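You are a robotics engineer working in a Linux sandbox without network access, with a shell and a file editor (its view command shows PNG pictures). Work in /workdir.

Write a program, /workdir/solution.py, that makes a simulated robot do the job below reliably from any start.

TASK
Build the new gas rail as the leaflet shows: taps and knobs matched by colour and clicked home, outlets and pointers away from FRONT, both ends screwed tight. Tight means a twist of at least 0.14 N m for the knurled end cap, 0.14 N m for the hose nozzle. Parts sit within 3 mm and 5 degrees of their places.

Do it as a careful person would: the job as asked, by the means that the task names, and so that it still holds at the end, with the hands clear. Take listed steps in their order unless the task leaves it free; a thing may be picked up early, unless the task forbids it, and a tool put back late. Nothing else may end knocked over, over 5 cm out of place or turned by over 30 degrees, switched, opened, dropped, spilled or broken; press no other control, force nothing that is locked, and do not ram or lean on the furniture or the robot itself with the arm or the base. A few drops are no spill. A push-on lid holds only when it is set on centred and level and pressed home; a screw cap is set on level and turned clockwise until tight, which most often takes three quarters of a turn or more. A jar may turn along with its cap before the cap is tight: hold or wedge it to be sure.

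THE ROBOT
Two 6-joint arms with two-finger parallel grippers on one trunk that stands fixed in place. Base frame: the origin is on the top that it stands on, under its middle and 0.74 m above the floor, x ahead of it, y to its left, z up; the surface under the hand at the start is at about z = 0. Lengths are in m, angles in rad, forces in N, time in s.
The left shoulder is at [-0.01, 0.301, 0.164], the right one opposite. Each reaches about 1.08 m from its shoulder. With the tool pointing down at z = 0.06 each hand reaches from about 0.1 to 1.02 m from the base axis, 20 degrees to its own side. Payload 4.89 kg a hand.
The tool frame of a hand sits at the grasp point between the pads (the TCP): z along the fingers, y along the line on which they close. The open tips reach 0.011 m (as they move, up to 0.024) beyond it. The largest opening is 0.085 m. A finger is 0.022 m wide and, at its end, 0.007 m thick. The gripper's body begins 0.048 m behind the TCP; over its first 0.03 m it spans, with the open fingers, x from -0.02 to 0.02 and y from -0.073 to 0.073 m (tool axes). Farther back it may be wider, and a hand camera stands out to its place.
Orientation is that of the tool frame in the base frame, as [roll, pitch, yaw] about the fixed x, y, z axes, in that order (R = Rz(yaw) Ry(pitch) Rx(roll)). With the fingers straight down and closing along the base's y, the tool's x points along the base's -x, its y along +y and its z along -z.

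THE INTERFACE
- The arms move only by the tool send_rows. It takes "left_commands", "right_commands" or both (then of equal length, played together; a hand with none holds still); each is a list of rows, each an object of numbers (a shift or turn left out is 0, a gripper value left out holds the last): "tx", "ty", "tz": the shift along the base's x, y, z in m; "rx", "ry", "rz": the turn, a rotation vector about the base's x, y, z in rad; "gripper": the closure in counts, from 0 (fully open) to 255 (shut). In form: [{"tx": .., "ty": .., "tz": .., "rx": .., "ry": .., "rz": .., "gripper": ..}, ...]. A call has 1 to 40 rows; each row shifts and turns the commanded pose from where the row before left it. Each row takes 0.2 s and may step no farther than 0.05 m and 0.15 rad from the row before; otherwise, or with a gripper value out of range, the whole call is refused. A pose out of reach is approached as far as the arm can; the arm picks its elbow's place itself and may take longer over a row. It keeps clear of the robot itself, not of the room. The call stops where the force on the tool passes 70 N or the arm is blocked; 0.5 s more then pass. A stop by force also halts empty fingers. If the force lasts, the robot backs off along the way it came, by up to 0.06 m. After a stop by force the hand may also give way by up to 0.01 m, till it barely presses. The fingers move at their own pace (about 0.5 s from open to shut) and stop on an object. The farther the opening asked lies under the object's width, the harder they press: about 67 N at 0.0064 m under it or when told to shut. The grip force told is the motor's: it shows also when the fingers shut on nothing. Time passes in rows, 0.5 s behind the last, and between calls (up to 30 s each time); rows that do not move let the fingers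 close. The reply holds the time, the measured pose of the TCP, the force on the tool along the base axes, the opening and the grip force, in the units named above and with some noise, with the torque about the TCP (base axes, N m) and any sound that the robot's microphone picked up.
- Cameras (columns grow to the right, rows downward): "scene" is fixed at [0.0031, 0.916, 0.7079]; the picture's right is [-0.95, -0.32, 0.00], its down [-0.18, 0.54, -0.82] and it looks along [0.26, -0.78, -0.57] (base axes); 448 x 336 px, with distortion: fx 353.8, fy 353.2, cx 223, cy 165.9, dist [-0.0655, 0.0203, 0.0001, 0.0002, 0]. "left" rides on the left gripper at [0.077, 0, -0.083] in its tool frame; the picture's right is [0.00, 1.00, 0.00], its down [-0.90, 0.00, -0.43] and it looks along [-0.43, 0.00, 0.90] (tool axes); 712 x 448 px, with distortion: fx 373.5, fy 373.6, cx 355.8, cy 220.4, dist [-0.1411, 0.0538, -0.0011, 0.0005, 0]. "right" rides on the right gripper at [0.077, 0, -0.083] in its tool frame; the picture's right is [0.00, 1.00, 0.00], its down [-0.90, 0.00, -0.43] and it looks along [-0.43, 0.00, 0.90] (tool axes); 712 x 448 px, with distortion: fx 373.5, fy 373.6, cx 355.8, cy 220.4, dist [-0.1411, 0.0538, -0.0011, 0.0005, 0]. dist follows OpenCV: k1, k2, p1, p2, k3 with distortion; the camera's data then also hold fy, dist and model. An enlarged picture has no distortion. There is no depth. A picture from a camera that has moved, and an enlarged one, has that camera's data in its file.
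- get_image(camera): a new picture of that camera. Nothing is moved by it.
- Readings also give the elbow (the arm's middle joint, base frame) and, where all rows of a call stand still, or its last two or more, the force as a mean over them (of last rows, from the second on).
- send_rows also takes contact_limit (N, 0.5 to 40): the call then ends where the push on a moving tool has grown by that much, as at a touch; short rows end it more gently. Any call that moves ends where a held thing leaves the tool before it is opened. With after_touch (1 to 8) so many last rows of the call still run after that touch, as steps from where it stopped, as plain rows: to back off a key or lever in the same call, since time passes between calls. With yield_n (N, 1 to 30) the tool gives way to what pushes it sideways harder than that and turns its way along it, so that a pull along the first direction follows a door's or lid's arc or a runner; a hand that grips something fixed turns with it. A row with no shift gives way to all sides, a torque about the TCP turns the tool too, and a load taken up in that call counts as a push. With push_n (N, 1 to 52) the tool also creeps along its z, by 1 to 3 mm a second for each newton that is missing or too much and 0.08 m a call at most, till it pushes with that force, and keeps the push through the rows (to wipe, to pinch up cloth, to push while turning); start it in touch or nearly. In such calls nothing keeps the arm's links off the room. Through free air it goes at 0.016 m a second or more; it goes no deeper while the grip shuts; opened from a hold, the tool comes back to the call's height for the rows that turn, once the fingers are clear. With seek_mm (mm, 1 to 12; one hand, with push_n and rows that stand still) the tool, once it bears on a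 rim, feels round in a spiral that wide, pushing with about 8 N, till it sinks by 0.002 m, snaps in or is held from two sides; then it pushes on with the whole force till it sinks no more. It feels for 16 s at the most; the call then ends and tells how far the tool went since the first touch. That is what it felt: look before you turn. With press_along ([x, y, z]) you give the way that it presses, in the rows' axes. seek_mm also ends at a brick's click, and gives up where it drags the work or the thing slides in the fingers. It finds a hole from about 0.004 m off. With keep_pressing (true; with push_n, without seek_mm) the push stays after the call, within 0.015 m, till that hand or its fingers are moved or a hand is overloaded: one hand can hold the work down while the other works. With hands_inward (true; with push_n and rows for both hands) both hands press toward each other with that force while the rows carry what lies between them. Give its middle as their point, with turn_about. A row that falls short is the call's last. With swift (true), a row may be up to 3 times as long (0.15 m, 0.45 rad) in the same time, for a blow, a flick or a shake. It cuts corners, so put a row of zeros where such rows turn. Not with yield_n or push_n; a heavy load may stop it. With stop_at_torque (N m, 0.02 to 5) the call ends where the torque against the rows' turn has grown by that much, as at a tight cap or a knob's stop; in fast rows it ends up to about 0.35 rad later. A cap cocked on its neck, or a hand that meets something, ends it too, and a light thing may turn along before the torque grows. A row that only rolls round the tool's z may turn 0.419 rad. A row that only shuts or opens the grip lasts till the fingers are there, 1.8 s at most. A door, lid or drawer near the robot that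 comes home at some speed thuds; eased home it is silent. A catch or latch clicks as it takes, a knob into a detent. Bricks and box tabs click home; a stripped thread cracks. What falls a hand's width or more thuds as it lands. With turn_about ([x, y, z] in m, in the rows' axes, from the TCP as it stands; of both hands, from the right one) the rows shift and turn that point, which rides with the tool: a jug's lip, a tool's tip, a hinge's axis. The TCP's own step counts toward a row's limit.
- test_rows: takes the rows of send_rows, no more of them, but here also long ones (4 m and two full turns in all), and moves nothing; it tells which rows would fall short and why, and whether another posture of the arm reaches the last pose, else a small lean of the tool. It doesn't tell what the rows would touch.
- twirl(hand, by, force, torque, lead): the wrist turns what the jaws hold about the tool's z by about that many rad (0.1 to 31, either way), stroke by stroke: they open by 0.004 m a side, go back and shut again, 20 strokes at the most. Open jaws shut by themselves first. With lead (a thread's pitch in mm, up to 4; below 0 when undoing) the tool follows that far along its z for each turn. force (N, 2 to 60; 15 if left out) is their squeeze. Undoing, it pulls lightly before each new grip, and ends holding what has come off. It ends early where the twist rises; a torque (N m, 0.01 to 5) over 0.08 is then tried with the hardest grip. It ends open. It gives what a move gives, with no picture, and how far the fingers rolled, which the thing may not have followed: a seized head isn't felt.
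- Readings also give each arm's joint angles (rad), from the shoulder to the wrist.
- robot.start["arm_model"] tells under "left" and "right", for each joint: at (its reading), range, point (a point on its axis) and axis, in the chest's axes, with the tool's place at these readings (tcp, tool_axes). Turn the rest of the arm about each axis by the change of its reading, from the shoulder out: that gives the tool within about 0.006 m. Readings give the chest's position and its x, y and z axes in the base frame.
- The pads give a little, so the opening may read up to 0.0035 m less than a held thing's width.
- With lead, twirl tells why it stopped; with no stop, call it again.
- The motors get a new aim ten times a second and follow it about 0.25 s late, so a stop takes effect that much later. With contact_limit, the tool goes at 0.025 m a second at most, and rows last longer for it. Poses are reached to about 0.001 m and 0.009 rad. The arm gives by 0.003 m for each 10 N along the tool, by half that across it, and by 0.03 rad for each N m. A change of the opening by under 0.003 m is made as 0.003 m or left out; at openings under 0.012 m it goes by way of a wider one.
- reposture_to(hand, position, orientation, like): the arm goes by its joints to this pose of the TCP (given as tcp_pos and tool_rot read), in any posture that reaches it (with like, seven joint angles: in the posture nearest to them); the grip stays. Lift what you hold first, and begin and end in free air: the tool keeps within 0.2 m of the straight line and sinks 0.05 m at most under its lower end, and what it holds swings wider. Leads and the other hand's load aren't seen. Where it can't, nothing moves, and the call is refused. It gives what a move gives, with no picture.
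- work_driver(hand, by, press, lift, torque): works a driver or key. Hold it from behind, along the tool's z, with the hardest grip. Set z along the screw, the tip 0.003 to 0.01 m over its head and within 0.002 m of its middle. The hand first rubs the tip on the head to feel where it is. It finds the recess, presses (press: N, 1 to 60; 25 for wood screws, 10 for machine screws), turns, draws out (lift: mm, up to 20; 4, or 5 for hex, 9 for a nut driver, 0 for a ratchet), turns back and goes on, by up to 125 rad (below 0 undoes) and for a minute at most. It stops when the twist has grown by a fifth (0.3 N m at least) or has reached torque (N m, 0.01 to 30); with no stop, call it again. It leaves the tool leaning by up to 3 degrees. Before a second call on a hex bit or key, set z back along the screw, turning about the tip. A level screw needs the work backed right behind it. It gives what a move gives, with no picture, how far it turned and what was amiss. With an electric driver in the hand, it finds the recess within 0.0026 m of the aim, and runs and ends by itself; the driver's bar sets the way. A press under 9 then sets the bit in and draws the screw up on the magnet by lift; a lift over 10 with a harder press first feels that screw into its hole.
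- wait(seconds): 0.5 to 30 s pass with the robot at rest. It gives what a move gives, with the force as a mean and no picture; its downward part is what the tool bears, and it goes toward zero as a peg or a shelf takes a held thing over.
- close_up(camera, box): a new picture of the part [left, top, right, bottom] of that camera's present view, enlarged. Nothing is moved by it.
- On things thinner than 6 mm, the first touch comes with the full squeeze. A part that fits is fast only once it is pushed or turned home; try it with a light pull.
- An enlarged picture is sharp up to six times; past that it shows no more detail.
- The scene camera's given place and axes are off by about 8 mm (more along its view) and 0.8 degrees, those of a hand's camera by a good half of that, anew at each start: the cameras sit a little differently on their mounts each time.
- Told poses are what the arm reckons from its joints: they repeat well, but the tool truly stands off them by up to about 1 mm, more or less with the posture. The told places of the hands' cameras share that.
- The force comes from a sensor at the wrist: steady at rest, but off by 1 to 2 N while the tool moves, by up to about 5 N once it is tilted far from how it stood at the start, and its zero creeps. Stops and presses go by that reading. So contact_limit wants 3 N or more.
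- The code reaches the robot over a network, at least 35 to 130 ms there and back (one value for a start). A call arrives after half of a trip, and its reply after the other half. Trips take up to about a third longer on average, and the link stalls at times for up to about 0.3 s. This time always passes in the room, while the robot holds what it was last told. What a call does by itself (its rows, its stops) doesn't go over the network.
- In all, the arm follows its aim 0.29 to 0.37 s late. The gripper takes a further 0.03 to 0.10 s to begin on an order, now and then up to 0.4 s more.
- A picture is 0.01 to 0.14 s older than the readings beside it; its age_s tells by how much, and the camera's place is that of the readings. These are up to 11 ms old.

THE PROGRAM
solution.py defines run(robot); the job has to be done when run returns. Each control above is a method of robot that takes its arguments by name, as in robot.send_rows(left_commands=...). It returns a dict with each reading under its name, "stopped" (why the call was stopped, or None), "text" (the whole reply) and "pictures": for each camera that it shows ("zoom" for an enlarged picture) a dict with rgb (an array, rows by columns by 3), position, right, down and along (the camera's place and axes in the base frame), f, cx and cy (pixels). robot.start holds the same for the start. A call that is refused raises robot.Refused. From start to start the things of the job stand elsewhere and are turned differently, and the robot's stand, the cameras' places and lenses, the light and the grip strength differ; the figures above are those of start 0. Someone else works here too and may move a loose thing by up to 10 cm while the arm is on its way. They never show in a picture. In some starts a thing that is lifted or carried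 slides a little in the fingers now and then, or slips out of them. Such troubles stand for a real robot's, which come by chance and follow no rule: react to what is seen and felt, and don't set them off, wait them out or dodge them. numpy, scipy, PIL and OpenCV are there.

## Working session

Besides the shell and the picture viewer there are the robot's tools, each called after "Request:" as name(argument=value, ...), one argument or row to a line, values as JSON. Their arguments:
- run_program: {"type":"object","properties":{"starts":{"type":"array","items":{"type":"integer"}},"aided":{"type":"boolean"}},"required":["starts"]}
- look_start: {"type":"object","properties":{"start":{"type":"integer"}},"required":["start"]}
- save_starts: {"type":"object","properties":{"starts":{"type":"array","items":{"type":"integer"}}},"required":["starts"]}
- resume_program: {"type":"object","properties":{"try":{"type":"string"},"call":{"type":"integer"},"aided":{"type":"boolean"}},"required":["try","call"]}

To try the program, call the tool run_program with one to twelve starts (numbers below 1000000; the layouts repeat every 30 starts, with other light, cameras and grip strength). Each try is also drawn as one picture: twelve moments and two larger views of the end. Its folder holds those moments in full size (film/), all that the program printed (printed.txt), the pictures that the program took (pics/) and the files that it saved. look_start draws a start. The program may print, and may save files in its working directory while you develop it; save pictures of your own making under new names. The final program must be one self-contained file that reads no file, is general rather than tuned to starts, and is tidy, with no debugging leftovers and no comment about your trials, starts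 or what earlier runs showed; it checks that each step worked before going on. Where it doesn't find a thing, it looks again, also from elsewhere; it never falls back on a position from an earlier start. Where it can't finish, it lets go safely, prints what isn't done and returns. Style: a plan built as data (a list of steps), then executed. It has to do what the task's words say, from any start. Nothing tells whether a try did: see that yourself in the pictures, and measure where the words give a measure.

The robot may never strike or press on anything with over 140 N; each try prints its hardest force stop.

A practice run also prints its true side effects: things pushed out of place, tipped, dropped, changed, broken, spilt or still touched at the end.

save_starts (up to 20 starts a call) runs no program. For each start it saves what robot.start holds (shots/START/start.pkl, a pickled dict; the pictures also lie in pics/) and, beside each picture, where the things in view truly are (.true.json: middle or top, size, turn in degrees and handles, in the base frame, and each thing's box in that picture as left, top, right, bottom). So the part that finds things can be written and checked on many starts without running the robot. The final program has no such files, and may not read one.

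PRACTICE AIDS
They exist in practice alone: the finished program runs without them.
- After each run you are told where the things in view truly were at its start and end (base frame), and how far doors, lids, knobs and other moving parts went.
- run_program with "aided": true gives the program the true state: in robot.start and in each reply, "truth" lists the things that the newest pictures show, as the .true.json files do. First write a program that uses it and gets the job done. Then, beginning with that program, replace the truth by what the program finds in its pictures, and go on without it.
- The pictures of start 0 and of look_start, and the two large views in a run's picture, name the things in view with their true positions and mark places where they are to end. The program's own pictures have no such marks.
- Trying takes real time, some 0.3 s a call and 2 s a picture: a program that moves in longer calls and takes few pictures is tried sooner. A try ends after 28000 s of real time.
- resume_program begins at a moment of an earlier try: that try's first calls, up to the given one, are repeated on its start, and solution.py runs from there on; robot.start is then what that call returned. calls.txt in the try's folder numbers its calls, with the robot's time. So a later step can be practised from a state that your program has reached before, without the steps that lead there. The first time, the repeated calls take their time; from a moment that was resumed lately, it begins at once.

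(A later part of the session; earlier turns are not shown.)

```bash
cd /workdir; cat src/p6_job.py
```

```text
# ---------------------------------------------------------------- the job

SEARCH_SPOTS = [(0.43, 0.03), (0.43, -0.12), (0.43, 0.18), (0.33, 0.03), (0.47, 0.03)]    # in the base frame
SURVEY_SPOTS = dict(right=[(0.05, -0.22), (-0.08, -0.2)], left=[(0.05, 0.1), (0.05, 0.37)])    # on the board
LOOKOUTS = np.array(list(product((0.08, -0.07), (-0.33, -0.2, -0.07, 0.1, 0.25, 0.37))))    # on the board
SIDE_VIEWS = [(0, .14), (0, -.14), (-.13, 0), (0, 0), *product((-.07, .07), (.1, -.1))]    # from a part, best first
CLEARANCES = [*product(np.arange(0.06, 0.45, 0.02), [0.012]), (0.3, -0.005)]    # heights and margins for a way across
TIGHT = 0.18    # N m, with a margin over the 0.14 that is asked


class Job:
    """The robot at the bench, and what it knows of the work."""

    def __init__(self, robot):
        self.arms = {side: Arm(robot, side) for side in ('left', 'right')}
        self.arm = self.arms['right']    # the arm at work; the other one is parked
        self.rail = self.board = None
        self.loose = []      # the parts that have been seen lying about
        self.filled = []     # the seats that have their part
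        self.fastened = set()
        self.stands = {}     # where in the rack each tap was seen standing
        self.seat = None     # the seat that is being filled
        self.retrying = False
        self.taken = None    # the grip by which the held part was taken
        self.failed = []     # the tool's poses of grips that came to nothing
        self.letdowns = []   # where the part that is wanted seemed to lie, but could not be taken
        self.mishap = np.zeros(2)    # where on the board the hand was at the last setback

    # ------------------------------------------------------------ moving about

    def built(self, but=None):
        return [(seat.kind.shape, seat.pose(self.rail)) for seat in self.filled if seat is not but]

    def obstacles(self, but=None):
        posts = MAST + [arm.base + lathe((78, 0), (78, 235)) for arm in self.arms.values()]
        if self.board is None:
            return Obstacles(posts + [block((-900, -900, 0), (900, 900, 150))], np.eye(3))
        things = [(BOARD, self.board), (PLATE, self.rail), (MANIFOLD, self.rail), *self.built(but)]
        things += [(thing.kind.shape, thing.pose) for thing in self.loose if thing is not but]
        solids = [apply(pose, solid) for shape, pose in things for solid in shape.solids]
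        return Obstacles(posts + solids + [apply(self.board, solid) for solid in SURROUNDINGS], self.board[:3, :3])

    def route(self, goal, opening):
        """The lowest clear way to a pose, or None: up, across, if need be upright and over mid-bench, and down."""
        arm, obstacles = self.arm, self.obstacles()
        upright = [frame([0.33, *pose[1:3, 3]], align(pose[:3, 2], -Z) @ pose[:3, :3]) for pose in (arm.pose, goal)]
        for detour, (height, margin) in product(([], upright), CLEARANCES):
            stops = np.array([shifted(pose, max(0, height - pose[2, 3]) * Z) for pose in (arm.pose, *detour, goal)])
            joints, leeway = arm.solve(stops)
            rows = np.maximum(norm(np.diff(stops[:, :3, 3], axis=0), axis=1) / 0.04,
                              abs(np.diff(joints, axis=0)).max(1) / 0.11)
            marks = np.r_[0, np.cumsum(rows + 1e-6)]
            at = np.linspace(0, marks[-1], 3 * min(int(marks[-1]) + 1, 34) + 1)
            path = np.transpose([np.interp(at, marks, joint) for joint in joints.T])
            if leeway.min() > 0 and obstacles.room(*arm.balls(path, opening, arm.load), margin).min() > 0:
                return [stops[0], *arm.tools(path[3::3])[:-1], stops[-1], goal]
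        return None

    def travel(self, goal, opening=None, then=()):
        """Goes to a pose if there is a way there, and on to the poses that are to follow; says whether it did."""
        arm = self.arm
        poses = self.route(goal, max(arm.opening, opening or 0))
        if poses is None or not arm.allows([*poses, *then]):
            return False
        if poses[0][2, 3] > arm.pose[2, 3] + 0.002:
            arm.move(poses[0])
        arm.follow(poses[1:-1], poses[-1:], opening=opening)
        return True

    def go_above(self, tools, height, opening=None, but=None):
        """Goes to a height over the best of these tool poses; returns that pose."""
        costs = strain(self.arm, tools, opening or self.arm.opening + RELEASE_GAP, self.obstacles(but))
        for i in np.argsort(costs)[:12]:
            if costs[i] < np.inf and self.travel(shifted(tools[i], height * Z), opening, [tools[i]]):
                return tools[i]
        raise Setback(f'the {self.arm.side} hand has no clear way')

    def swing(self, arm, postures):
        self.arm = arm
        if not all(self.travel(tool, OPEN) for tool in arm.tools(postures)):
            raise Setback(f'the {arm.side} arm cannot be brought round')

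    def park(self, arm):
        if not arm.parked:
            self.swing(arm, [DRAWN_BACK, PARKED])

    def use(self, arm):
        for other in self.arms.values():
            if other is not arm:
                self.park(other)
        if arm.parked:
            self.swing(arm, [DRAWN_BACK])
        self.arm = arm
        return arm

    # ------------------------------------------------------------ looking

    def look(self, point=None, half=0.04, behind=()):
        """A view that leaves out what lies behind the fingers and behind some other things."""
        arm = self.arm
        return arm.picture(point, half).hide([(hand_shape(arm.opening), arm.pose), *behind])

    def look_at_rail(self):
        arm = self.arm
        return self.look(behind=[(arm.load.kind.shape, arm.pose @ arm.load.pose)] if arm.load else [])

    def screens(self, point=None):
        """The parts of the rail that may hide the bench, or a point, from a camera above."""
        return self.built() + ([(MANIFOLD, self.rail)] if point is None or point[2] < 0.06 else [])

    def known(self):
        return [(thing.kind.shape, thing.pose) for thing in self.loose if thing.score > SURE]

    def find_rail(self):
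        for x, y in SEARCH_SPOTS:
            if self.travel(self.arm.overhead(np.array([x, y, 0.47])), None if self.arm.load else OPEN):
                view = self.look_at_rail()
                merit, pose = search_rail(view)
                if merit > 0.4:
                    self.rail = pose
                    return view
        raise Setback('the rail is not to be seen')

    def set_up(self, side):
        """Finds the rail and the board, and calibrates this hand's camera on them."""
        arm = self.use(self.arms[side])
        views = [self.find_rail()]
        self.board = self.rail
        for heading, y in ((70, 0.06), (0, 0), (-70, -0.06)):
            if self.travel(self.rail @ frame([0, y, 0.22], turn(heading * DEG * Z) @ DOWN)):
                views.append(self.look_at_rail())
        self.rail, misfit = calibrate(views, self.rail, arm.picture(), arm.pose)
        if len(views) < 4 or misfit > 1:
            arm.camera.mount = frame()
            raise Setback(f'the {side} camera could not be calibrated')
        view = views[0].hide([(RAIL, self.rail)])
        _, guess = slide(view, BOARD, self.rail, 20, 2.5)
        self.board = refine([view], BOARD, guess, [9, 9, .1, .1, .1, 2], (5, 4, 3, 2, 2))
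        balance_colours(view, self.board)

    def check_rail(self):
        """Measures the loose rail anew, with the parts on it, from where the hand is; returns the fit's score."""
        shape = assembly([(RAIL, frame()), *((seat.kind.shape, seat.pose(frame())) for seat in self.filled)])
        merit, pose = fit_rail(self.look_at_rail(), shape, self.rail, 1.5, (3, 2, 1.5, 1, 0.7, 0.5))
        if merit > 0.3:
            self.rail = pose
        return merit

    def hover(self, seat, tools, height, opening=None):
        """Goes over a seat, wherever the rail may have got to; the tool's poses are given in the seat's frame."""
        self.go_above(seat.pose(self.rail) @ tools, height, opening, but=seat)
        if self.check_rail() < 0.5:
            self.find_rail()
            self.go_above(seat.pose(self.rail) @ tools, height, opening, but=seat)
            self.check_rail()

    def terrain(self, points):
        """The height of the surface under each point."""
        heights = np.zeros(len(points))
        for pose, solid in ((self.board, BOARD.solids[0]), (self.board, BOARD.solids[1]), (self.rail, PLATE.solids[0])):
            within = abs(apply(inv(pose), points) - solid.mean(0)) < np.ptp(solid, axis=0) / 2
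            heights[within[:, :2].all(1)] = solid[:, 2].max()
        return heights

    def in_bounds(self, point):
        x, y, _ = apply(inv(self.board), point)
        return x < 0.18 and -0.41 < y < 0.475 and point[0] > 0.02

    def on_bench(self, view, pixel):
        """The point at which a part seen at this pixel would lie; None if it is off the bench or seen too flat."""
        point = view.ground(pixel, 0.022)
        steep = angle(view.pose[:3, 3] - point, Z) < 35 * DEG
        return point if self.in_bounds(point) and steep and view.shows(point) else None

    def note(self, thing):
        """Enters a part in the list of loose ones, unless it is doubtful or better known already."""
        if thing is None or thing.score < SEEN:
            return
        twins = [other for other in self.loose if norm(other.middle - thing.middle) < 0.02]
        if all(other.score < thing.score for other in twins):
            self.loose = [other for other in self.loose if other not in twins] + [thing]
        if thing.kind.family == 'tap' and thing.upright and thing.score > SURE and not self.seat:
            self.stands[thing.kind] = thing.pose

    def identify(self, point, kinds):
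        """The part of one of these kinds, lying in a common way, that a close look shows at a point."""
        view = self.look(point, 0.05, self.screens(point))
        return recognise(view, [(kind, up) for kind in kinds for up in kind.rests], point, self.terrain)

    def study(self, point, kind):
        """The part of this kind, lying in any way, that looks from three sides show at a point."""
        def outlooks(arm):
            tools = np.array([arm.overhead(point + np.r_[offset, 0.26]) for offset in SIDE_VIEWS])
            return tools[strain(arm, tools, OPEN, self.obstacles()) < np.inf]

        views = []
        arm = self.use(max(self.arms.values(), key=lambda arm: (min(len(outlooks(arm)), 4), arm is self.arm)))
        for tool in outlooks(arm):
            if len(views) < 3 and self.travel(tool, OPEN):
                views.append(self.look(point, 0.06, self.built() + self.known()))
        if len(views) < 2:
            return None
        for place in locate(views, kind.shape.surface, point), point:
            thing = triangulate([view.hide(self.screens(place)) for view in views], kind, place, self.terrain)
            if thing.score > LIKELY and self.in_bounds(thing.middle):
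                return thing
        return None

    def scan(self, spot):
        """Looks down from over a spot of the board and brings the list of loose parts up to date; returns the view."""
        arms = sorted(self.arms.values(), key=lambda arm: arm is not self.arm)
        if not any(self.travel(self.use(arm).overhead(apply(self.board, np.r_[spot, 0.42])), OPEN) for arm in arms):
            return None
        view = self.look(behind=self.screens())
        found = blobs(view)

        def at(thing, pixel):
            return norm(view.pixels(thing.middle) - pixel) < 25 * view.scale(thing.middle)

        def gone(thing):
            in_plain_view = self.on_bench(view, view.pixels(thing.middle)) is not None
            return in_plain_view and not thing.studied and not any(at(thing, pixel) for pixel, _ in found)

        self.loose = [thing for thing in self.loose if not gone(thing)]
        for pixel, shares in found:
            point, kinds = self.on_bench(view, pixel), suspects(shares)
            if point is not None and kinds and not any(at(thing, pixel) and thing.score > SURE for thing in self.loose):
                self.note(self.identify(point, kinds))
        return view

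    def survey(self, side):
        self.use(self.arms[side])
        for spot in SURVEY_SPOTS[side]:
            self.scan(spot)

    def find(self, kind):
        """The likeliest loose part of this kind; while in doubt, looks round, nearest to the last mishap first."""
        def trust(thing):
            return thing.score * 0.75 ** sum(norm(thing.middle - point) < 0.025 for point in self.letdowns)

        def candidates():
            return sorted((thing for thing in self.loose if thing.kind is kind), key=trust, reverse=True)

        def in_doubt():
            return all(trust(thing) < CONVINCING for thing in candidates())

        def look_closer(patches=()):
            for point in [*(thing.middle for thing in candidates() if not thing.studied), *patches]:
                if in_doubt() and all(norm(point - other) > 0.025 for other in studied):
                    studied.append(point)
                    self.note(self.study(point, kind))

        if self.retrying and candidates():
            first = candidates()[0]
            self.loose.remove(first)
            self.note(self.study(first.middle, kind) or (first if first.score > SURE else None))
        studied = []
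        look_closer()
        for spot in sorted(LOOKOUTS, key=lambda spot: norm(spot - self.mishap)):
            if not in_doubt():
                break
            for thing in self.loose:
                if thing.kind.family == kind.family:    # it may have been taken for one of another colour
                    thing.score = min(thing.score, SURE)
            view = self.scan(spot)
            pixels = peaks(view, view.colour(kind.shape.surface) * view.hide(self.known()).free, 0.08) if view else []
            points = [self.on_bench(view, pixel) for pixel in pixels]
            look_closer([point for point in points if point is not None][:2])
        if not candidates():
            raise Setback(f'no {kind.name} is to be seen')
        return candidates()[0]

    def look_again(self, thing):
        """The part as it lies now. One look is enough unless it is hard to make out or has given trouble."""
        kind, point = thing.kind, thing.middle
        self.loose.remove(thing)
        if thing.studied:
            view = self.look(point, 0.05, self.screens(point))
            merit, pose = polish([view], kind.shape, [thing.pose], [2, 2, .5, 2, 2, 6])
            seen, enough = Thing(kind, pose, merit, studied=True), merit > max(SEEN, 0.4 * thing.score)
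        else:
            seen = self.identify(point, [other for other in KINDS if other.family == kind.family])
            enough = seen and seen.score > SURE and not self.retrying
        if not enough:
            seen = self.study(point, kind) or seen
        self.note(seen)
        if seen not in self.loose or seen.kind is not kind:
            raise Setback(f'the {kind.name} is not where it was seen')
        return seen

    def check_load(self):
        """Measures how the part lies in the fingers."""
        arm, load = self.arm, self.arm.load
        view = self.look(apply(arm.pose, load.middle), 0.042)
        merit, pose = fit_held(view, load.kind.shape, arm.pose @ load.pose, arm.pose[:3, :3])
        if merit < LIKELY:
            raise Setback(f'the {load.kind.name} is not seen in the fingers')
        load.pose = inv(arm.pose) @ pose

    # ------------------------------------------------------------ taking and putting

    def stopovers(self, thing):
        """Sets of poses at which a part may be set down to be taken anew, the most upright ones first."""
        kind, others = thing.kind, [other.middle for other in self.loose if other is not thing]
        spots = [self.board @ frame([-0.1, y, 0.012]) for y in (0, 0.06, -0.06, 0.12, -0.12)]
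        spot = max(spots, key=lambda spot: min([0.1] + [norm(spot[:3, 3] - other) for other in others]))

        def grounded(poses):
            return spot @ shifted(poses, -np.outer(apply(poses, kind.shape.points)[..., 2].min(1), Z))

        def laid(headings, tilt):
            return grounded((headings[:, None] @ frame(rotation=turn(tilt * Y)) @ spins(24)).reshape(-1, 4, 4))

        if kind.family != 'tap':
            yield spot @ spins(24)
            yield laid(spins(12), kind.steady)
        elif kind in self.stands:
            yield self.stands[kind] @ spins(24)
        yield laid(spins(4)[1::2], np.pi / 2)
        if norm(thing.middle - spot[:3, 3]) > 0.04:    # just as it lies, but with room round it
            yield grounded(spins(12) @ frame(rotation=thing.pose[:3, :3]))

    def choose(self, thing, seat, arms):
        """The best grip by which the part can get to its seat, or else to a better place."""
        obstacles = self.obstacles(but=thing)
        direct = [seat.pose(self.rail) @ seat.spins] if thing.kind.round or thing.upright else []
        options = grips(arms, thing, obstacles, self.arm, self.failed)
        for goals in [*direct, *self.stopovers(thing)]:
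            (options, untried), refusals = tee(options), 0
            for grip in untried:
                ends = handy(goals, grip.load)
                if len(ends) and strain(grip.arm, ends, grip.width + RELEASE_GAP, obstacles).min() < np.inf:
                    self.use(grip.arm)
                    poses = self.route(shifted(grip.tool, LOOK_FROM * Z), grip.opening)
                    if poses and grip.arm.allows([*poses, grip.tool]):
                        grip.stopover = None if direct and goals is direct[0] else goals
                        return grip
                    refusals += 1
                    if refusals > 40:
                        break
        raise Setback(f'there is no way to take the {thing.kind.name}')

    def take(self, seat):
        """Picks up a part for this seat."""
        thing = self.find(seat.kind)
        self.letdowns.append(thing.middle)
        grip = self.choose(thing, seat, self.arms.values())
        for _ in range(4):
            self.travel(shifted(grip.tool, LOOK_FROM * Z), grip.opening)
            thing = self.look_again(thing)
            grip = self.choose(thing, seat, [grip.arm])
            if norm(grip.arm.pose[:2, 3] - grip.tool[:2, 3]) < 0.025:
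                break
        arm = grip.arm
        if not self.travel(shifted(grip.tool, 0.035 * Z), grip.opening):
            raise Setback(f'there is no way to the {thing.kind.name}')
        self.loose.remove(thing)
        self.failed.append(grip.tool)
        self.descend(grip.tool)
        arm.grip(0)
        if abs(arm.opening - grip.width) > 0.003:
            raise Setback(f'the fingers did not close on the {thing.kind.name}')
        self.failed.pop()
        self.letdowns.clear()
        miss = (grip.tool[:3, 3] - arm.pose[:3, 3]) @ arm.pose[:3, :3] * [1, 0, 1]
        arm.load, arm.span, self.taken = Thing(thing.kind, shifted(grip.load.pose, miss)), arm.opening, grip

    def descend(self, tool):
        """Lowers the open hand to a pose below it."""
        arm, idle = self.arm, self.arm.force
        for _ in range(3):
            arm.lower(arm.pose[2, 3] - tool[2, 3], 0.005)
            if arm.pose[2, 3] < tool[2, 3] + 0.0015:
                return
            if norm(arm.force - idle) > 3:
                break
        raise Setback('the fingers met something on their way down')

    def sink(self, goals, depth, proud=0):
        """Lines the held part up by sight and lowers it to the nearest goal; says whether it went in."""
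        arm = self.arm
        self.check_load()
        tool = arm.nearest(goals @ inv(arm.load.pose))

        def left_to_go():
            return arm.pose[2, 3] - tool[2, 3] - proud

        arm.move(shifted(tool, (depth + 0.009) * Z))
        arm.home_in(shifted(tool, (depth + 0.004) * Z))
        idle, arm.clicked = arm.force, False
        arm.lower(left_to_go() + 0.003)
        if left_to_go() > 0.003:
            arm.send(np.repeat(STILL, 3, 0), push_n=8, seek_mm=4, press_along=[0, 0, -1])
        for _ in range(3):
            arm.give_way(idle, 1)
            if left_to_go() > 0.0025:
                arm.lower(left_to_go())
        if left_to_go() + proud < depth - 0.0065:
            return True
        arm.rise(depth + 0.02 - left_to_go())
        return False

    def set_down(self, goals):
        arm = self.arm
        for _ in range(3):
            self.go_above(handy(goals, arm.load), 0.032)
            if self.sink(goals, 0.012):
                self.loose.append(Thing(arm.load.kind, arm.pose @ arm.load.pose, SURE))
                arm.let_go()
                return
        raise Setback(f'the {arm.load.kind.name} cannot be set down')

    def insert(self, seat):
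        arm, kind = self.arm, seat.kind
        depth = kind.entry - kind.home
        for _ in range(3):
            self.hover(seat, seat.spins @ inv(arm.load.pose), depth + 0.02)
            if self.sink(seat.pose(self.rail) @ seat.spins, depth, kind.proud):
                arm.load = None
                self.filled.append(seat)
                return
        raise Setback(f'the {kind.name} does not go onto its seat')

    def put_on(self, seat):
        """Brings a part to its seat, by way of other places if it has to be turned upright first."""
        self.seat, self.retrying = seat, self.seat is seat
        if self.retrying and seat not in self.filled and not self.arm.load and self.examine(seat)[0] > SURE:
            self.filled.append(seat)    # it fell onto its seat
        for _ in range(5):
            if seat in self.filled:
                return
            if not self.arm.load:
                self.take(seat)
            if self.taken.stopover is None:
                self.insert(seat)
            else:
                self.set_down(self.taken.stopover)
        raise Setback(f'the {seat.kind.name} cannot be turned upright')

    # ------------------------------------------------------------ fastening

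    def examine(self, seat):
        """Lets go and looks at a seat from above; returns a score, and the pose of its part in the seat's frame."""
        arm, kind, handle = self.arm, seat.kind, seat.kind.handles[0]
        if arm.gripping:
            arm.let_go()
        self.hover(seat, handle.top_grips, 0.06, handle.width + RELEASE_GAP)
        home = seat.pose(self.rail)
        view = self.look(apply(home, kind.shape.middle), 0.042)
        guesses = [shifted(home, z * MM * Z) for z in (0, 2.5, 5, 10)]
        merit, pose = polish([view], kind.shape, guesses, [0.5, 0.5, 3, 2, 2, 6])
        return merit, inv(home) @ pose

    def measure(self, seat):
        """The pose, in the seat's frame, of the part that has been put there."""
        merit, pose = self.examine(seat)
        if merit < SEEN:
            self.filled.remove(seat)
            self.fastened.discard(seat)
            raise Setback(f'the {seat.kind.name} is not on its seat')
        return pose

    def regrip(self, seat, handle):
        """Puts the open fingers round a seated part, from straight above."""
        proud = np.clip(self.measure(seat)[2, 3], 0, seat.kind.proud)
        tool = self.arm.nearest(shifted(seat.pose(self.rail), proud * Z) @ handle.top_grips)
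        self.arm.move(shifted(tool, 0.03 * Z))
        self.descend(tool)
        self.arm.home_in(tool)

    def click(self, seat):
        """Presses a seated part home; if it slides in the fingers, they take it again above its shoulder."""
        arm, handles = self.arm, seat.kind.handles
        if seat in self.fastened:
            return
        for handle in handles[0], min(handles, key=lambda handle: handle.width):
            if not arm.gripping or angle(arm.pose[:3, 2], -Z) > 15 * DEG:
                self.regrip(seat, handle)
                arm.grip(0)
            if arm.press():
                self.fastened.add(seat)
                return
            arm.let_go()
        raise Setback(f'the {seat.kind.name} does not click home')

    def screw(self, seat):
        """Turns a seated part clockwise, stroke by stroke, until it resists; then tightens it with the hardest grip."""
        arm, handle = self.arm, seat.kind.handles[0]
        if seat in self.fastened:
            return
        self.regrip(seat, handle)
        lowest = (seat.pose(self.rail) @ handle.top_grips)[0, 2, 3] - 0.001
        sense = np.sign(arm.axes[-1, 2])

        def twist(by, pace, sink=0, **limits):
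            steps = divided(np.r_[0, 0, 0, -by * arm.pose[:3, 2]], widest=pace)
            return arm.send(np.vstack([np.r_[-sink * Z, 0, 0, 0], steps]), **limits)

        def wind_back():
            arm.grip(handle.width + 0.009)
            twist(2.8 - sense * arm.roll, 0.41)

        for stroke in range(7):
            wind_back()
            arm.grip(handle.width - 0.002)
            resists = twist(-5.6, 0.41, np.clip(arm.pose[2, 3] - lowest, 0, 0.0012), stop_at_torque=0.1)
            if resists or stroke > 2:
                if sense * arm.roll < -1.5:
                    wind_back()
                arm.grip(0)
                twist(-1.2, 0.1, stop_at_torque=1.35 * TIGHT)
                if abs(arm.read('ft_torque')[2]) > TIGHT:
                    self.fastened.add(seat)
                    return
        raise Setback(f'the {seat.kind.name} does not get tight')

    def inspect(self, seat):
        """Checks by sight that a part is home and straight; a switch's play on the spindle blurs its height."""
        kind, pose = seat.kind, self.measure(seat)
        error = angle(pose[:3, 2], Z) if kind.round else norm(turn_between(frame(), pose))
        if error > 5 * DEG or abs(pose[2, 3]) > (0.005 if kind is SWITCH else 0.003):
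            self.fastened.discard(seat)
            raise Setback(f'the {kind.name} is not home and straight')

    # ------------------------------------------------------------ setbacks

    def let_go_safely(self):
        """Puts a held part back where it came from, and opens the hand."""
        arm = self.arm
        if arm.load:
            self.failed.append(self.taken.tool)
            self.go_above(self.taken.tool[None], 0.02)
            idle = arm.force
            arm.lower(0.023)
            arm.give_way(idle)
        if arm.gripping:
            arm.let_go()

    def recover(self):
        self.let_go_safely()
        if self.board is not None:
            self.mishap = apply(inv(self.board), self.arm.pose[:3, 3])[:2]
            self.scan(np.clip(self.mishap + [0.05, 0], LOOKOUTS.min(0), LOOKOUTS.max(0)))

    def stand_clear(self, _=None):
        self.let_go_safely()
        for arm in self.arms.values():
            self.park(arm)
```

```bash
cd /workdir; cat src/p0_head.py src/p2_shapes.py src/p5_grips.py src/p7_plan.py
```

```text
"""Builds the gas rail: nozzle and end cap screwed on, then taps, ignition switches and knobs."""
from dataclasses import dataclass
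from functools import cached_property, partial
from itertools import product, tee
from operator import attrgetter, itemgetter

import cv2
import numpy as np
from numpy.linalg import inv, norm
from scipy.ndimage import binary_fill_holes
from scipy.optimize import least_squares
from scipy.spatial import ConvexHull
from scipy.spatial.transform import Rotation


DOWN = np.diag([-1.0, 1, -1])    # the tool's axes when it points straight down
COLOURS = ('blue', 'green', 'white')
SOCKET_Y = dict(blue=75, green=0, white=-75)
STUD_Y = dict(nozzle=-140, cap=140)


def rail_shape():
    """The manifold on its plate; x points away from FRONT, z = 0 is the table."""
    solids = [block((-40, -165, 12), (40, 165, 24), 1.5), block((-12, -155, 46), (12, 155, 70), 2)]
    lines = []
    for size, y in enumerate(SOCKET_Y.values()):
        solids.append(lathe((12, 70), (12, 83), (11, 84), y=y))
        lines += [ring(6 + size, 84, y), ring(12, 72, y), ring(12, 81, y)]
    for y in STUD_Y.values():
        solids += [lathe((11, 70), (11, 74), y=y), lathe((6, 74), (6, 88.5), (5, 90), y=y)]
        lines += [ring(11, 74, y), ring(5, 90, y)]
    return Shape(solids, lines, [('plate', dots(rectangle(-34, 34, -110, 110, 24))),
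                                 ('label', dots(rectangle(-34, -22, -153, -126, 24)))], pitch=2)


def cap_shape():
    return Shape([lathe((12.3, 0), (13, 0.8), (13, 21), (12.1, 22.2))],
                 [ring(12.1, 22.2), ring(13, 21), ring(13, 17.6), ring(12.3, 0), ring(6.7, 0)],
                 [('steel', dots(ring(8, 22.2), ring(3, 22.2), ring(13, 7), ring(13, 13), ring(9.5, 0))),
                  ('plain', dots(ring(6.7, 22.2))), ('hollow', dots(ring(6.7, 0))), ('plain', dots(ring(9.5, 0))),
                  ('ribbed', dots(*(ring(13, z) for z in (4, 7, 10, 13))))])


def nozzle_shape():
    barb = [lathe((5.7, z), (4.6, z + 7)) for z in (21.4, 28.4, 35.4, 42.4)]
    return Shape([lathe((12.6, 0), (13.5, 1), (13.5, 20.4), (12.6, 21.4))] + barb,
                 [ring(14.3, 8.3), ring(14.3, 13.3), ring(5.8, 0), ring(12.6, 21.4), ring(4.6, 49.4), ring(3, 49.4)],
                 [('brass', dots(ring(13.5, 4), ring(9, 21.4))), ('red', dots(ring(14.3, 10.8))),
                  ('brass', dots(*(ring(5.2, z) for z in (25, 32, 39, 46))))])


def switch_shape():
    return Shape([lathe((14.5, 0), (14.9, .4), (14.9, 10.8), (14.5, 11.2))],
                 [ring(5.2, 11.2), ring(5.2, 0), ring(14.9, 5.6), ring(14.5, 11.2), ring(14.5, 0)],
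                 [('red', dots(ring(10, 11.2), ring(10, 0), ring(14.9, 2.5), ring(14.9, 8.5)))])


def tap_shape(colour):
    size = COLOURS.index(colour)
    a, stem = 12 + size / 2, 5 + size

    def outlet(points):
        return points @ align(X, Z) + (a * X + 10.3 * Z) * MM

    nut = np.vstack([ring(6.8, z, count=6) for z in (0, 6.3)])
    band = [rectangle(-a - .2, a + .2, -a - .2, a + .2, z) for z in (13.6, 14.6, 15.6, 16.6, 17.6)]
    return Shape([block((-a, -a, 0), (a, a, 24), 1.5), lathe((4, 24), (4, 48), (3.3, 49)),
                  lathe((stem, -12), (stem, 0)), outlet(nut), outlet(lathe((4.6, 6.3), (4.6, 16)))],
                 [ring(3.3, 49), band[0], band[4], ring(stem + .2, -6.9), ring(stem + .2, -4.7)],
                 [('brass', dots(rectangle(-a, a, -a, a, 7), rectangle(-8, 8, -8, 8, 24), ring(4, 36))),
                  ('brass', outlet(dots(*(ring(4.6, z) for z in (8, 11, 14))))),
                  (colour, dots(*band[1:4]))])


def knob_shape(colour):
    r = 16 + 2.5 * COLOURS.index(colour)
    return Shape([lathe((r, 0), (r, 11.5), (r - 3.5, 16)), block((2.5 - r, -5.5, 14), (r - 2.5, 5.5, 27), 2)],
                 [rectangle(0, r - 4, -2.6, 2.6, 27), ring(r, 11.5), ring(r, 0), ring(4.5, 0)],
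                 [('black', dots(ring(r - 5, 16), ring(r - 2, 14), ring(r - 5, 0), rectangle(5 - r, -2, -1, 1, 27))),
                  (colour, dots(rectangle(2, r - 6, -.8, .8, 27)))])


RAIL = rail_shape()
PLATE = Shape(RAIL.solids[:1])
POSTS = [block((-22, y - 8, 24), (22, y + 8, 62)) for y in (-108.5, 108.5)]
MANIFOLD = Shape(RAIL.solids[1:] + POSTS)
BOARD = Shape([block((-155, -400, 0), (155, 400, 12)), block((-120, 225, 12), (100, 275, 28))], pitch=4)

# The long edges of the open hand's pads, in the tool's frame.
PADS = Shape([], [np.array([[x, side * y, -24], [x, side * y, 5]]) * MM
                  for x, y in ((10.5, 44.4), (10.5, 49.4), (-9.5, 41.9)) for side in (1, -1)])

# The robot's own mast, in the base frame: its foot, its bracket, and the room over which its pole leans back.
MAST = [lathe((60, 0), (60, 110)), block((-130, -28, 0), (80, 28, 120)), block((-450, -25, 0), (25, 25, 1100))]

# Room round the board that is kept clear of: the table, the wall and the leaflets behind, and things at either end.
SURROUNDINGS = [block((-900, -900, -10), (900, 900, 0)), block((360, -1200, 0), (900, 1200, 1500)),
                np.vstack([rectangle(172, 500, -700, 700, 0), rectangle(207, 500, -700, 700, 60)]),
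                np.vstack([rectangle(206, 500, -700, 700, 60), rectangle(320, 500, -700, 700, 270)]),
                block((-160, -900, 0), (300, -403, 85)), block((-160, -900, 0), (300, -430, 125)),
                block((-100, 475, 0), (300, 900, 50)), block((-200, 600, 0), (300, 900, 150))]


def hand_shape(opening):
    """The fingers, in the tool's frame, as far as they hide things from the hand's camera."""
    half, tip = opening / MM / 2, finger_reach(opening) / MM
    pad = block((-11.5, half, tip - 1), (11.5, half + 8, tip)), block((-12, half, tip - 39), (12, half + 16, tip - 36))
    link = block((-20, half + 2, tip - 40), (20, half + 24, tip - 36)), block((-20, 10, -65), (20, 73, -50))
    return Shape([np.vstack(piece) * [1, side, 1] for piece in (pad, link) for side in (1, -1)])


def hand_balls(opening):
    """Balls that cover the hand, its camera and the wrist: x, y, z and radius in the tool's frame."""
    half, tip = opening / MM / 2, finger_reach(opening) / MM
    profile = (0, 0), (7.5, 0), (4, 9), (11, 18), (14, 34)
    finger = [(x, half + y, tip - z, 0) for x in (-11, 0, 11) for y, z in profile]
    finger += [(x, half + 8, tip - 45, 6) for x in (-14, 0, 14)] + [(x, half + 25, tip - 51, 8) for x in (-6, 6)]
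    finger += [(0, 43 + half / 2, -52, 14), (0, 56, -78, 14), (0, 15, -93, 31)]
    body = [(0, 0, -z, radius) for z, radius in ((125, 42), (165, 42), (205, 45), (242, 60))]
    camera = [(85, 0, -98, 22), (58, 0, -115, 18), (-38, 0, -100, 24)]
    return np.vstack([finger, np.multiply(finger, [1, -1, 1, 1]), body, camera]) * MM


def finger_reach(opening):
    """How far the finger tips reach beyond the TCP."""
    return np.interp(opening, [0.035, 0.05, 0.07, 0.085], [0.024, 0.021, 0.0165, 0.011])


# ---------------------------------------------------------------- the parts

@dataclass(eq=False)
class Handle:
    """A place where the pads can bear on a part."""
    closing: str       # 'faces': along the part's y; 'ends': along its z; 'round': from any side
    width: float       # between the pads
    patch: np.ndarray  # where they should bear, midway between them; the finger tips stay above its lower edge
    cost: float = 0

    @property
    def top_grips(self):
        """The poses, in the part's frame, in which a hand holds it from straight above."""
        height = self.patch[:, 2].min() + finger_reach(self.width) + 0.0025
        return spins(24 if self.closing == 'round' else 2) @ frame(height * Z, DOWN)


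def handle(closing, width, low, high, half=0, cost=0):
    spots = product(np.linspace(-half, half, 5 if half else 1), [0], np.linspace(low, high, 9))
    return Handle(closing, width * MM, np.array(list(spots)) * MM, cost)


def leaning(*degrees):
    return [np.cos(a * DEG) * Z + np.sin(a * DEG) * X for a in degrees]


def dome(*rows):
    """Directions in rings round z; each ring is given by its angle from z and its count."""
    return np.vstack([ring(np.sin(a * DEG), np.cos(a * DEG), count=count)[:-1] / MM for a, count in rows])


@dataclass(eq=False)
class Kind:
    """A sort of part. Its frame has z up and x along its outlet or pointer, as it sits on the rail."""
    name: str
    family: str
    shape: Shape
    rests: list      # its own directions that commonly point up while it lies loose, the likeliest first
    handles: list    # the first one is for fastening it
    entry: float     # the height at which it meets its seat
    home: float      # the height at which it is fast

    def __post_init__(self):
        self.round = self.family in ('nozzle', 'cap', 'switch')
        self.body = self.shape.points[self.shape.points[:, 2] >= 0]    # without the stem, which stands in a hole
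        low, high = self.shape.points[:, 2].min() / MM, self.shape.points[:, 2].max() / MM
        self.handles.append(Handle('ends', (high - low) * MM, ring(2, (low + high) / 2, count=8), 0.5))

    @property
    def steady(self):
        """A tilt from which it surely drops back onto its foot."""
        return 0.75 * np.arctan2(2 * self.body[self.body[:, 2] == 0, 0].max(), self.body[:, 2].max())

    @property
    def proud(self):
        """How far above its home it rests before it is fastened."""
        return dict(nozzle=5, cap=5, switch=0.5, tap=1, knob=1.5)[self.family] * MM


NOZZLE = Kind('hose nozzle', 'nozzle', nozzle_shape(), leaning(90, 107, 0),
              [handle('round', 27, 1, 20), handle('round', 10.5, 24, 47, cost=0.8)], 0.090, 0.074)
CAP = Kind('end cap', 'cap', cap_shape(), leaning(0, 90, 180), [handle('round', 26, 1, 21)], 0.090, 0.074)
SWITCH = Kind('ignition switch', 'switch', switch_shape(), leaning(0, 20, 35, 50, 90),
              [handle('round', 30, 0, 11)], 0.133, 0.108)
TAPS = {colour: Kind(f'{colour} tap', 'tap', tap_shape(colour), [Z],
                     [handle('faces', 24.5 + size, 2, 22, 9), handle('round', 8, 26, 47, cost=1)], 0.096, 0.084)
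        for size, colour in enumerate(COLOURS)}
KNOBS = {colour: Kind(f'{colour} knob', 'knob', knob_shape(colour), [Z],
                      [handle('faces', 11, 17.5, 26, 9), handle('round', 32 + 5 * size, 0, 11, cost=1)], 0.133, 0.1215)
         for size, colour in enumerate(COLOURS)}
KINDS = [NOZZLE, CAP, SWITCH, *TAPS.values(), *KNOBS.values()]


@dataclass(eq=False)
class Thing:
    """A part that has been seen."""
    kind: Kind
    pose: np.ndarray
    score: float = 1.0
    studied: bool = False    # from several sides

    @property
    def middle(self):
        return apply(self.pose, self.kind.shape.middle)

    @property
    def upright(self):
        return angle(self.pose[:3, 2], Z) < 30 * DEG


@dataclass(eq=False)
class Seat:
    """A place on the rail, and the kind of part that belongs there."""
    kind: Kind
    y: float

    def pose(self, rail):
        return rail @ frame([0, self.y * MM, self.kind.home])

    @property
    def spins(self):
        return spins(24 if self.kind.round else 1)


# ---------------------------------------------------------------- grips

LOOK_FROM = 0.09    # the height above a grip from which the hand looks at it
STEEPEST = 66 * DEG    # the most that the hand leans
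FAN = dome((90, 24), (60, 12), (30, 8), (0, 1))


class Obstacles:
    """Convex solids, each taken to reach down to the table: what clears them can also be lifted straight off."""

    def __init__(self, solids, heading):
        self.fan = np.float32(FAN @ heading.T)
        self.extents = np.float32([(solid @ self.fan.T).max(0) for solid in solids])

    def room(self, centres, radii, margin):
        """For each set of balls: below 0 if it comes within the margin, 1 if it has ample room at its sides."""
        ample = np.float32(0.0003 + 0.008 * norm(FAN[:, :2], axis=1))
        reach = np.float32(centres) @ self.fan.T - np.float32(radii + margin)[:, None]
        result, nearest = np.ones(len(centres)), reach.min(0)
        for extent in self.extents:
            near = ((nearest - extent) / ample).max(1) < 1
            if near.any():
                result = np.minimum(result, ((reach[:, near] - extent) / ample).max(2).min(1))
        return result


@dataclass(eq=False)
class Grip:
    """A way to take a thing."""
    arm: Arm
    tool: np.ndarray
    load: Thing    # the thing in the tool's frame
    width: float
    opening: float
    cost: float
    stopover: np.ndarray = None    # poses at which the thing is to be set down, if it can't go straight to its seat


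def slant(hold):
    """The angle between a held part's axis and the fingers."""
    return np.arccos(np.clip(-hold[..., 2, 2], -1, 1))


def closings(thing, handle):
    """The directions, about level, along which the fingers can close on a handle."""
    axis = thing.pose[:3, 2]
    if handle.closing != 'round':
        directions = [axis if handle.closing == 'ends' else thing.pose[:3, 1]]
    else:
        level = unit(np.cross(Z, axis) + 1e-3 * Y)
        directions = turn(np.outer(np.arange(0, 180, 15) * DEG if abs(axis[2]) > 0.8 else [0], axis)) @ level
    return [side * direction for direction in directions for side in (1, -1) if abs(direction[2]) < 0.6]


def alike(tools, tool):
    """Which of these tool poses put the fingers about where that one does."""
    near = norm(tools[:, :3, 3] - tool[:3, 3], axis=1) < 0.015
    return near & (abs(tools[:, :3, 1] @ tool[:3, 1]) > 0.9) & (tools[:, :3, 2] @ tool[:3, 2] > 0.95)


def holds(thing, handle, failed):
    """Ways to close the fingers on a handle: their costs, the tool's poses and the thing's poses in the tool."""
    poses, directions, tip = [thing.pose], closings(thing, handle), finger_reach(handle.width)
    if not directions:
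        return []
    if thing.kind is SWITCH:
        poses.append(thing.pose @ frame(2 * SWITCH.shape.middle, turn(np.pi * Y)))
    poses, closing, lean, offset, depth = map(np.array, zip(*product(
        poses, directions, range(-60, 61, 10), (-8, -4, 0, 4, 8), np.arange(1, 18, 1.5))))
    down = unit(np.cross(np.cross(Z, closing), closing))
    rotation = turn(closing * (lean * DEG)[:, None]) @ np.dstack([np.cross(closing, down), closing, down])
    tools = frame(apply(poses, handle.patch).mean(1), rotation)
    tools = tools @ frame(np.outer(offset * MM, X) + np.outer(depth * MM - tip, Z))
    held = inv(tools) @ poses
    x, _, z = np.moveaxis(apply(held, handle.patch), -1, 0)
    covered = (ramp(abs(x), 0.0115, 0.009) * ramp(z, tip, tip - MM)).mean(1)
    pad = np.array(list(product((-0.011, 0.011), [0], (tip, tip - 0.03))))
    above = apply(inv(held), pad)[..., 2].min(1) > handle.patch[:, 2].min() - 0.2 * MM
    outermost = handle.closing == 'ends' or handle.width > np.ptp(thing.kind.body[:, 1]) - 0.002
    camera_low = 0.2 * (lean < -15) + 0.8 * (held[:, 0, 2] < -0.25)
    cost = 2.5 * (1 - covered) + (offset / 12) ** 2 + (lean / 70) ** 2 + (slant(held) / (55 * DEG)) ** 2 + camera_low
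    cost += (closing[:, 2] / 0.35) ** 2 + sum(2 * alike(tools, tool) for tool in failed)
    good = (covered > 0.4) & (above | (outermost & (slant(held) > STEEPEST)))
    return [(cost[i] + handle.cost, tools[i], held[i], handle.width) for i in np.flatnonzero(good)]


def strain(arm, tools, opening, obstacles):
    """The cost of each of these tool poses for the arm; infinite where it can't go there from above."""
    (joints, leeway), (_, leeway_above) = arm.solve(tools), arm.solve(shifted(tools, LOOK_FROM * Z))
    leeway = np.minimum(leeway, leeway_above)
    room = obstacles.room(*arm.balls(joints, opening), 2.5 * MM)
    crowding = ramp(norm(tools[:, :2, 3] - arm.base[:2] * [1, -1], axis=1), 0.25, 0.1)    # near the other arm's foot
    cost = 1 - room + 0.5 * ramp(leeway, 0.5, 0.1) + 0.04 * abs(joints[:, 5] - arm.roll) + 2 * crowding
    return np.where((room > 0) & (leeway > 0.1), cost, np.inf)


def handy(goals, load):
    """The tool's poses that bring a load to these goals with the fingers neither too flat nor one under the other."""
    tools = goals @ inv(load.pose)
    return tools[(tools[:, 2, 2] < -np.cos(STEEPEST)) & (abs(tools[:, 2, 1]) < 0.15)]


def grips(arms, thing, obstacles, preferred, failed):
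    """Grips that clear the obstacles, roughly best first, one for each arm, handle and direction."""
    ways = sorted((way for handle in thing.kind.handles for way in holds(thing, handle, failed)), key=itemgetter(0))
    given = set()
    for first in range(0, len(ways), 300):
        batch, found = ways[first:first + 300], []
        for width, arm, (gap, risk) in product({way[3] for way in batch}, arms, ((0.016, 0), (0.008, 0.4))):
            costs, tools, held, _ = map(np.array, zip(*(way for way in batch if way[3] == width)))
            costs += strain(arm, tools, width + gap, obstacles) + risk + 0.5 * (arm is not preferred)
            found += [Grip(arm, tools[i], Thing(thing.kind, held[i]), width, width + gap, costs[i])
                      for i in np.flatnonzero(costs < np.inf)]
        for grip in sorted(found, key=lambda grip: grip.cost):
            direction = grip.arm.side, grip.width, *grip.tool[:3, :3].round(2).flat, *grip.load.pose[:3, 2].round(2)
            if direction not in given:
                given.add(direction)
                yield grip


# ---------------------------------------------------------------- the plan

@dataclass
class Step:
    title: str
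    subject: object
    actions: tuple


SCREWED = Job.put_on, Job.screw, Job.inspect
CLICKED = Job.put_on, Job.click, Job.inspect
SET_ON = Job.put_on, Job.inspect
PLAN = [
    Step('draw both hands back', None, (Job.stand_clear,)),
    *(Step(f'look over the bench with the {side} hand', side, (Job.set_up, Job.survey)) for side in ('right', 'left')),
    Step('screw on the hose nozzle', Seat(NOZZLE, STUD_Y['nozzle']), SCREWED),
    Step('screw on the end cap', Seat(CAP, STUD_Y['cap']), SCREWED),
    *(Step(f'click in the {colour} tap', Seat(TAPS[colour], y), CLICKED) for colour, y in SOCKET_Y.items()),
    *(Step(f'set a switch on the {colour} tap', Seat(SWITCH, y), SET_ON) for colour, y in SOCKET_Y.items()),
    *(Step(f'click on the {colour} knob', Seat(KNOBS[colour], y), CLICKED) for colour, y in SOCKET_Y.items()),
]
ATTEMPTS = 7


def attempt(robot, job, actions, *subject):
    """Does the actions in turn; says whether they all went through."""
    try:
        for action in actions:
            action(job, *subject)
    except (Setback, robot.Refused) as setback:
        print(f'Setback: {setback}')
        return False
    return True


def carry_out(robot, job, step):
    for _ in range(ATTEMPTS):
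        if attempt(robot, job, step.actions, step.subject):
            return True
        attempt(robot, job, [Job.recover])
    return False


def run(robot):
    job, left_to_do = Job(robot), list(PLAN)
    while left_to_do and carry_out(robot, job, left_to_do[0]):
        left_to_do.pop(0)
    attempt(robot, job, [Job.stand_clear])
    print('Not done: ' + '; '.join(step.title for step in left_to_do) if left_to_do else 'The gas rail is built.')
```

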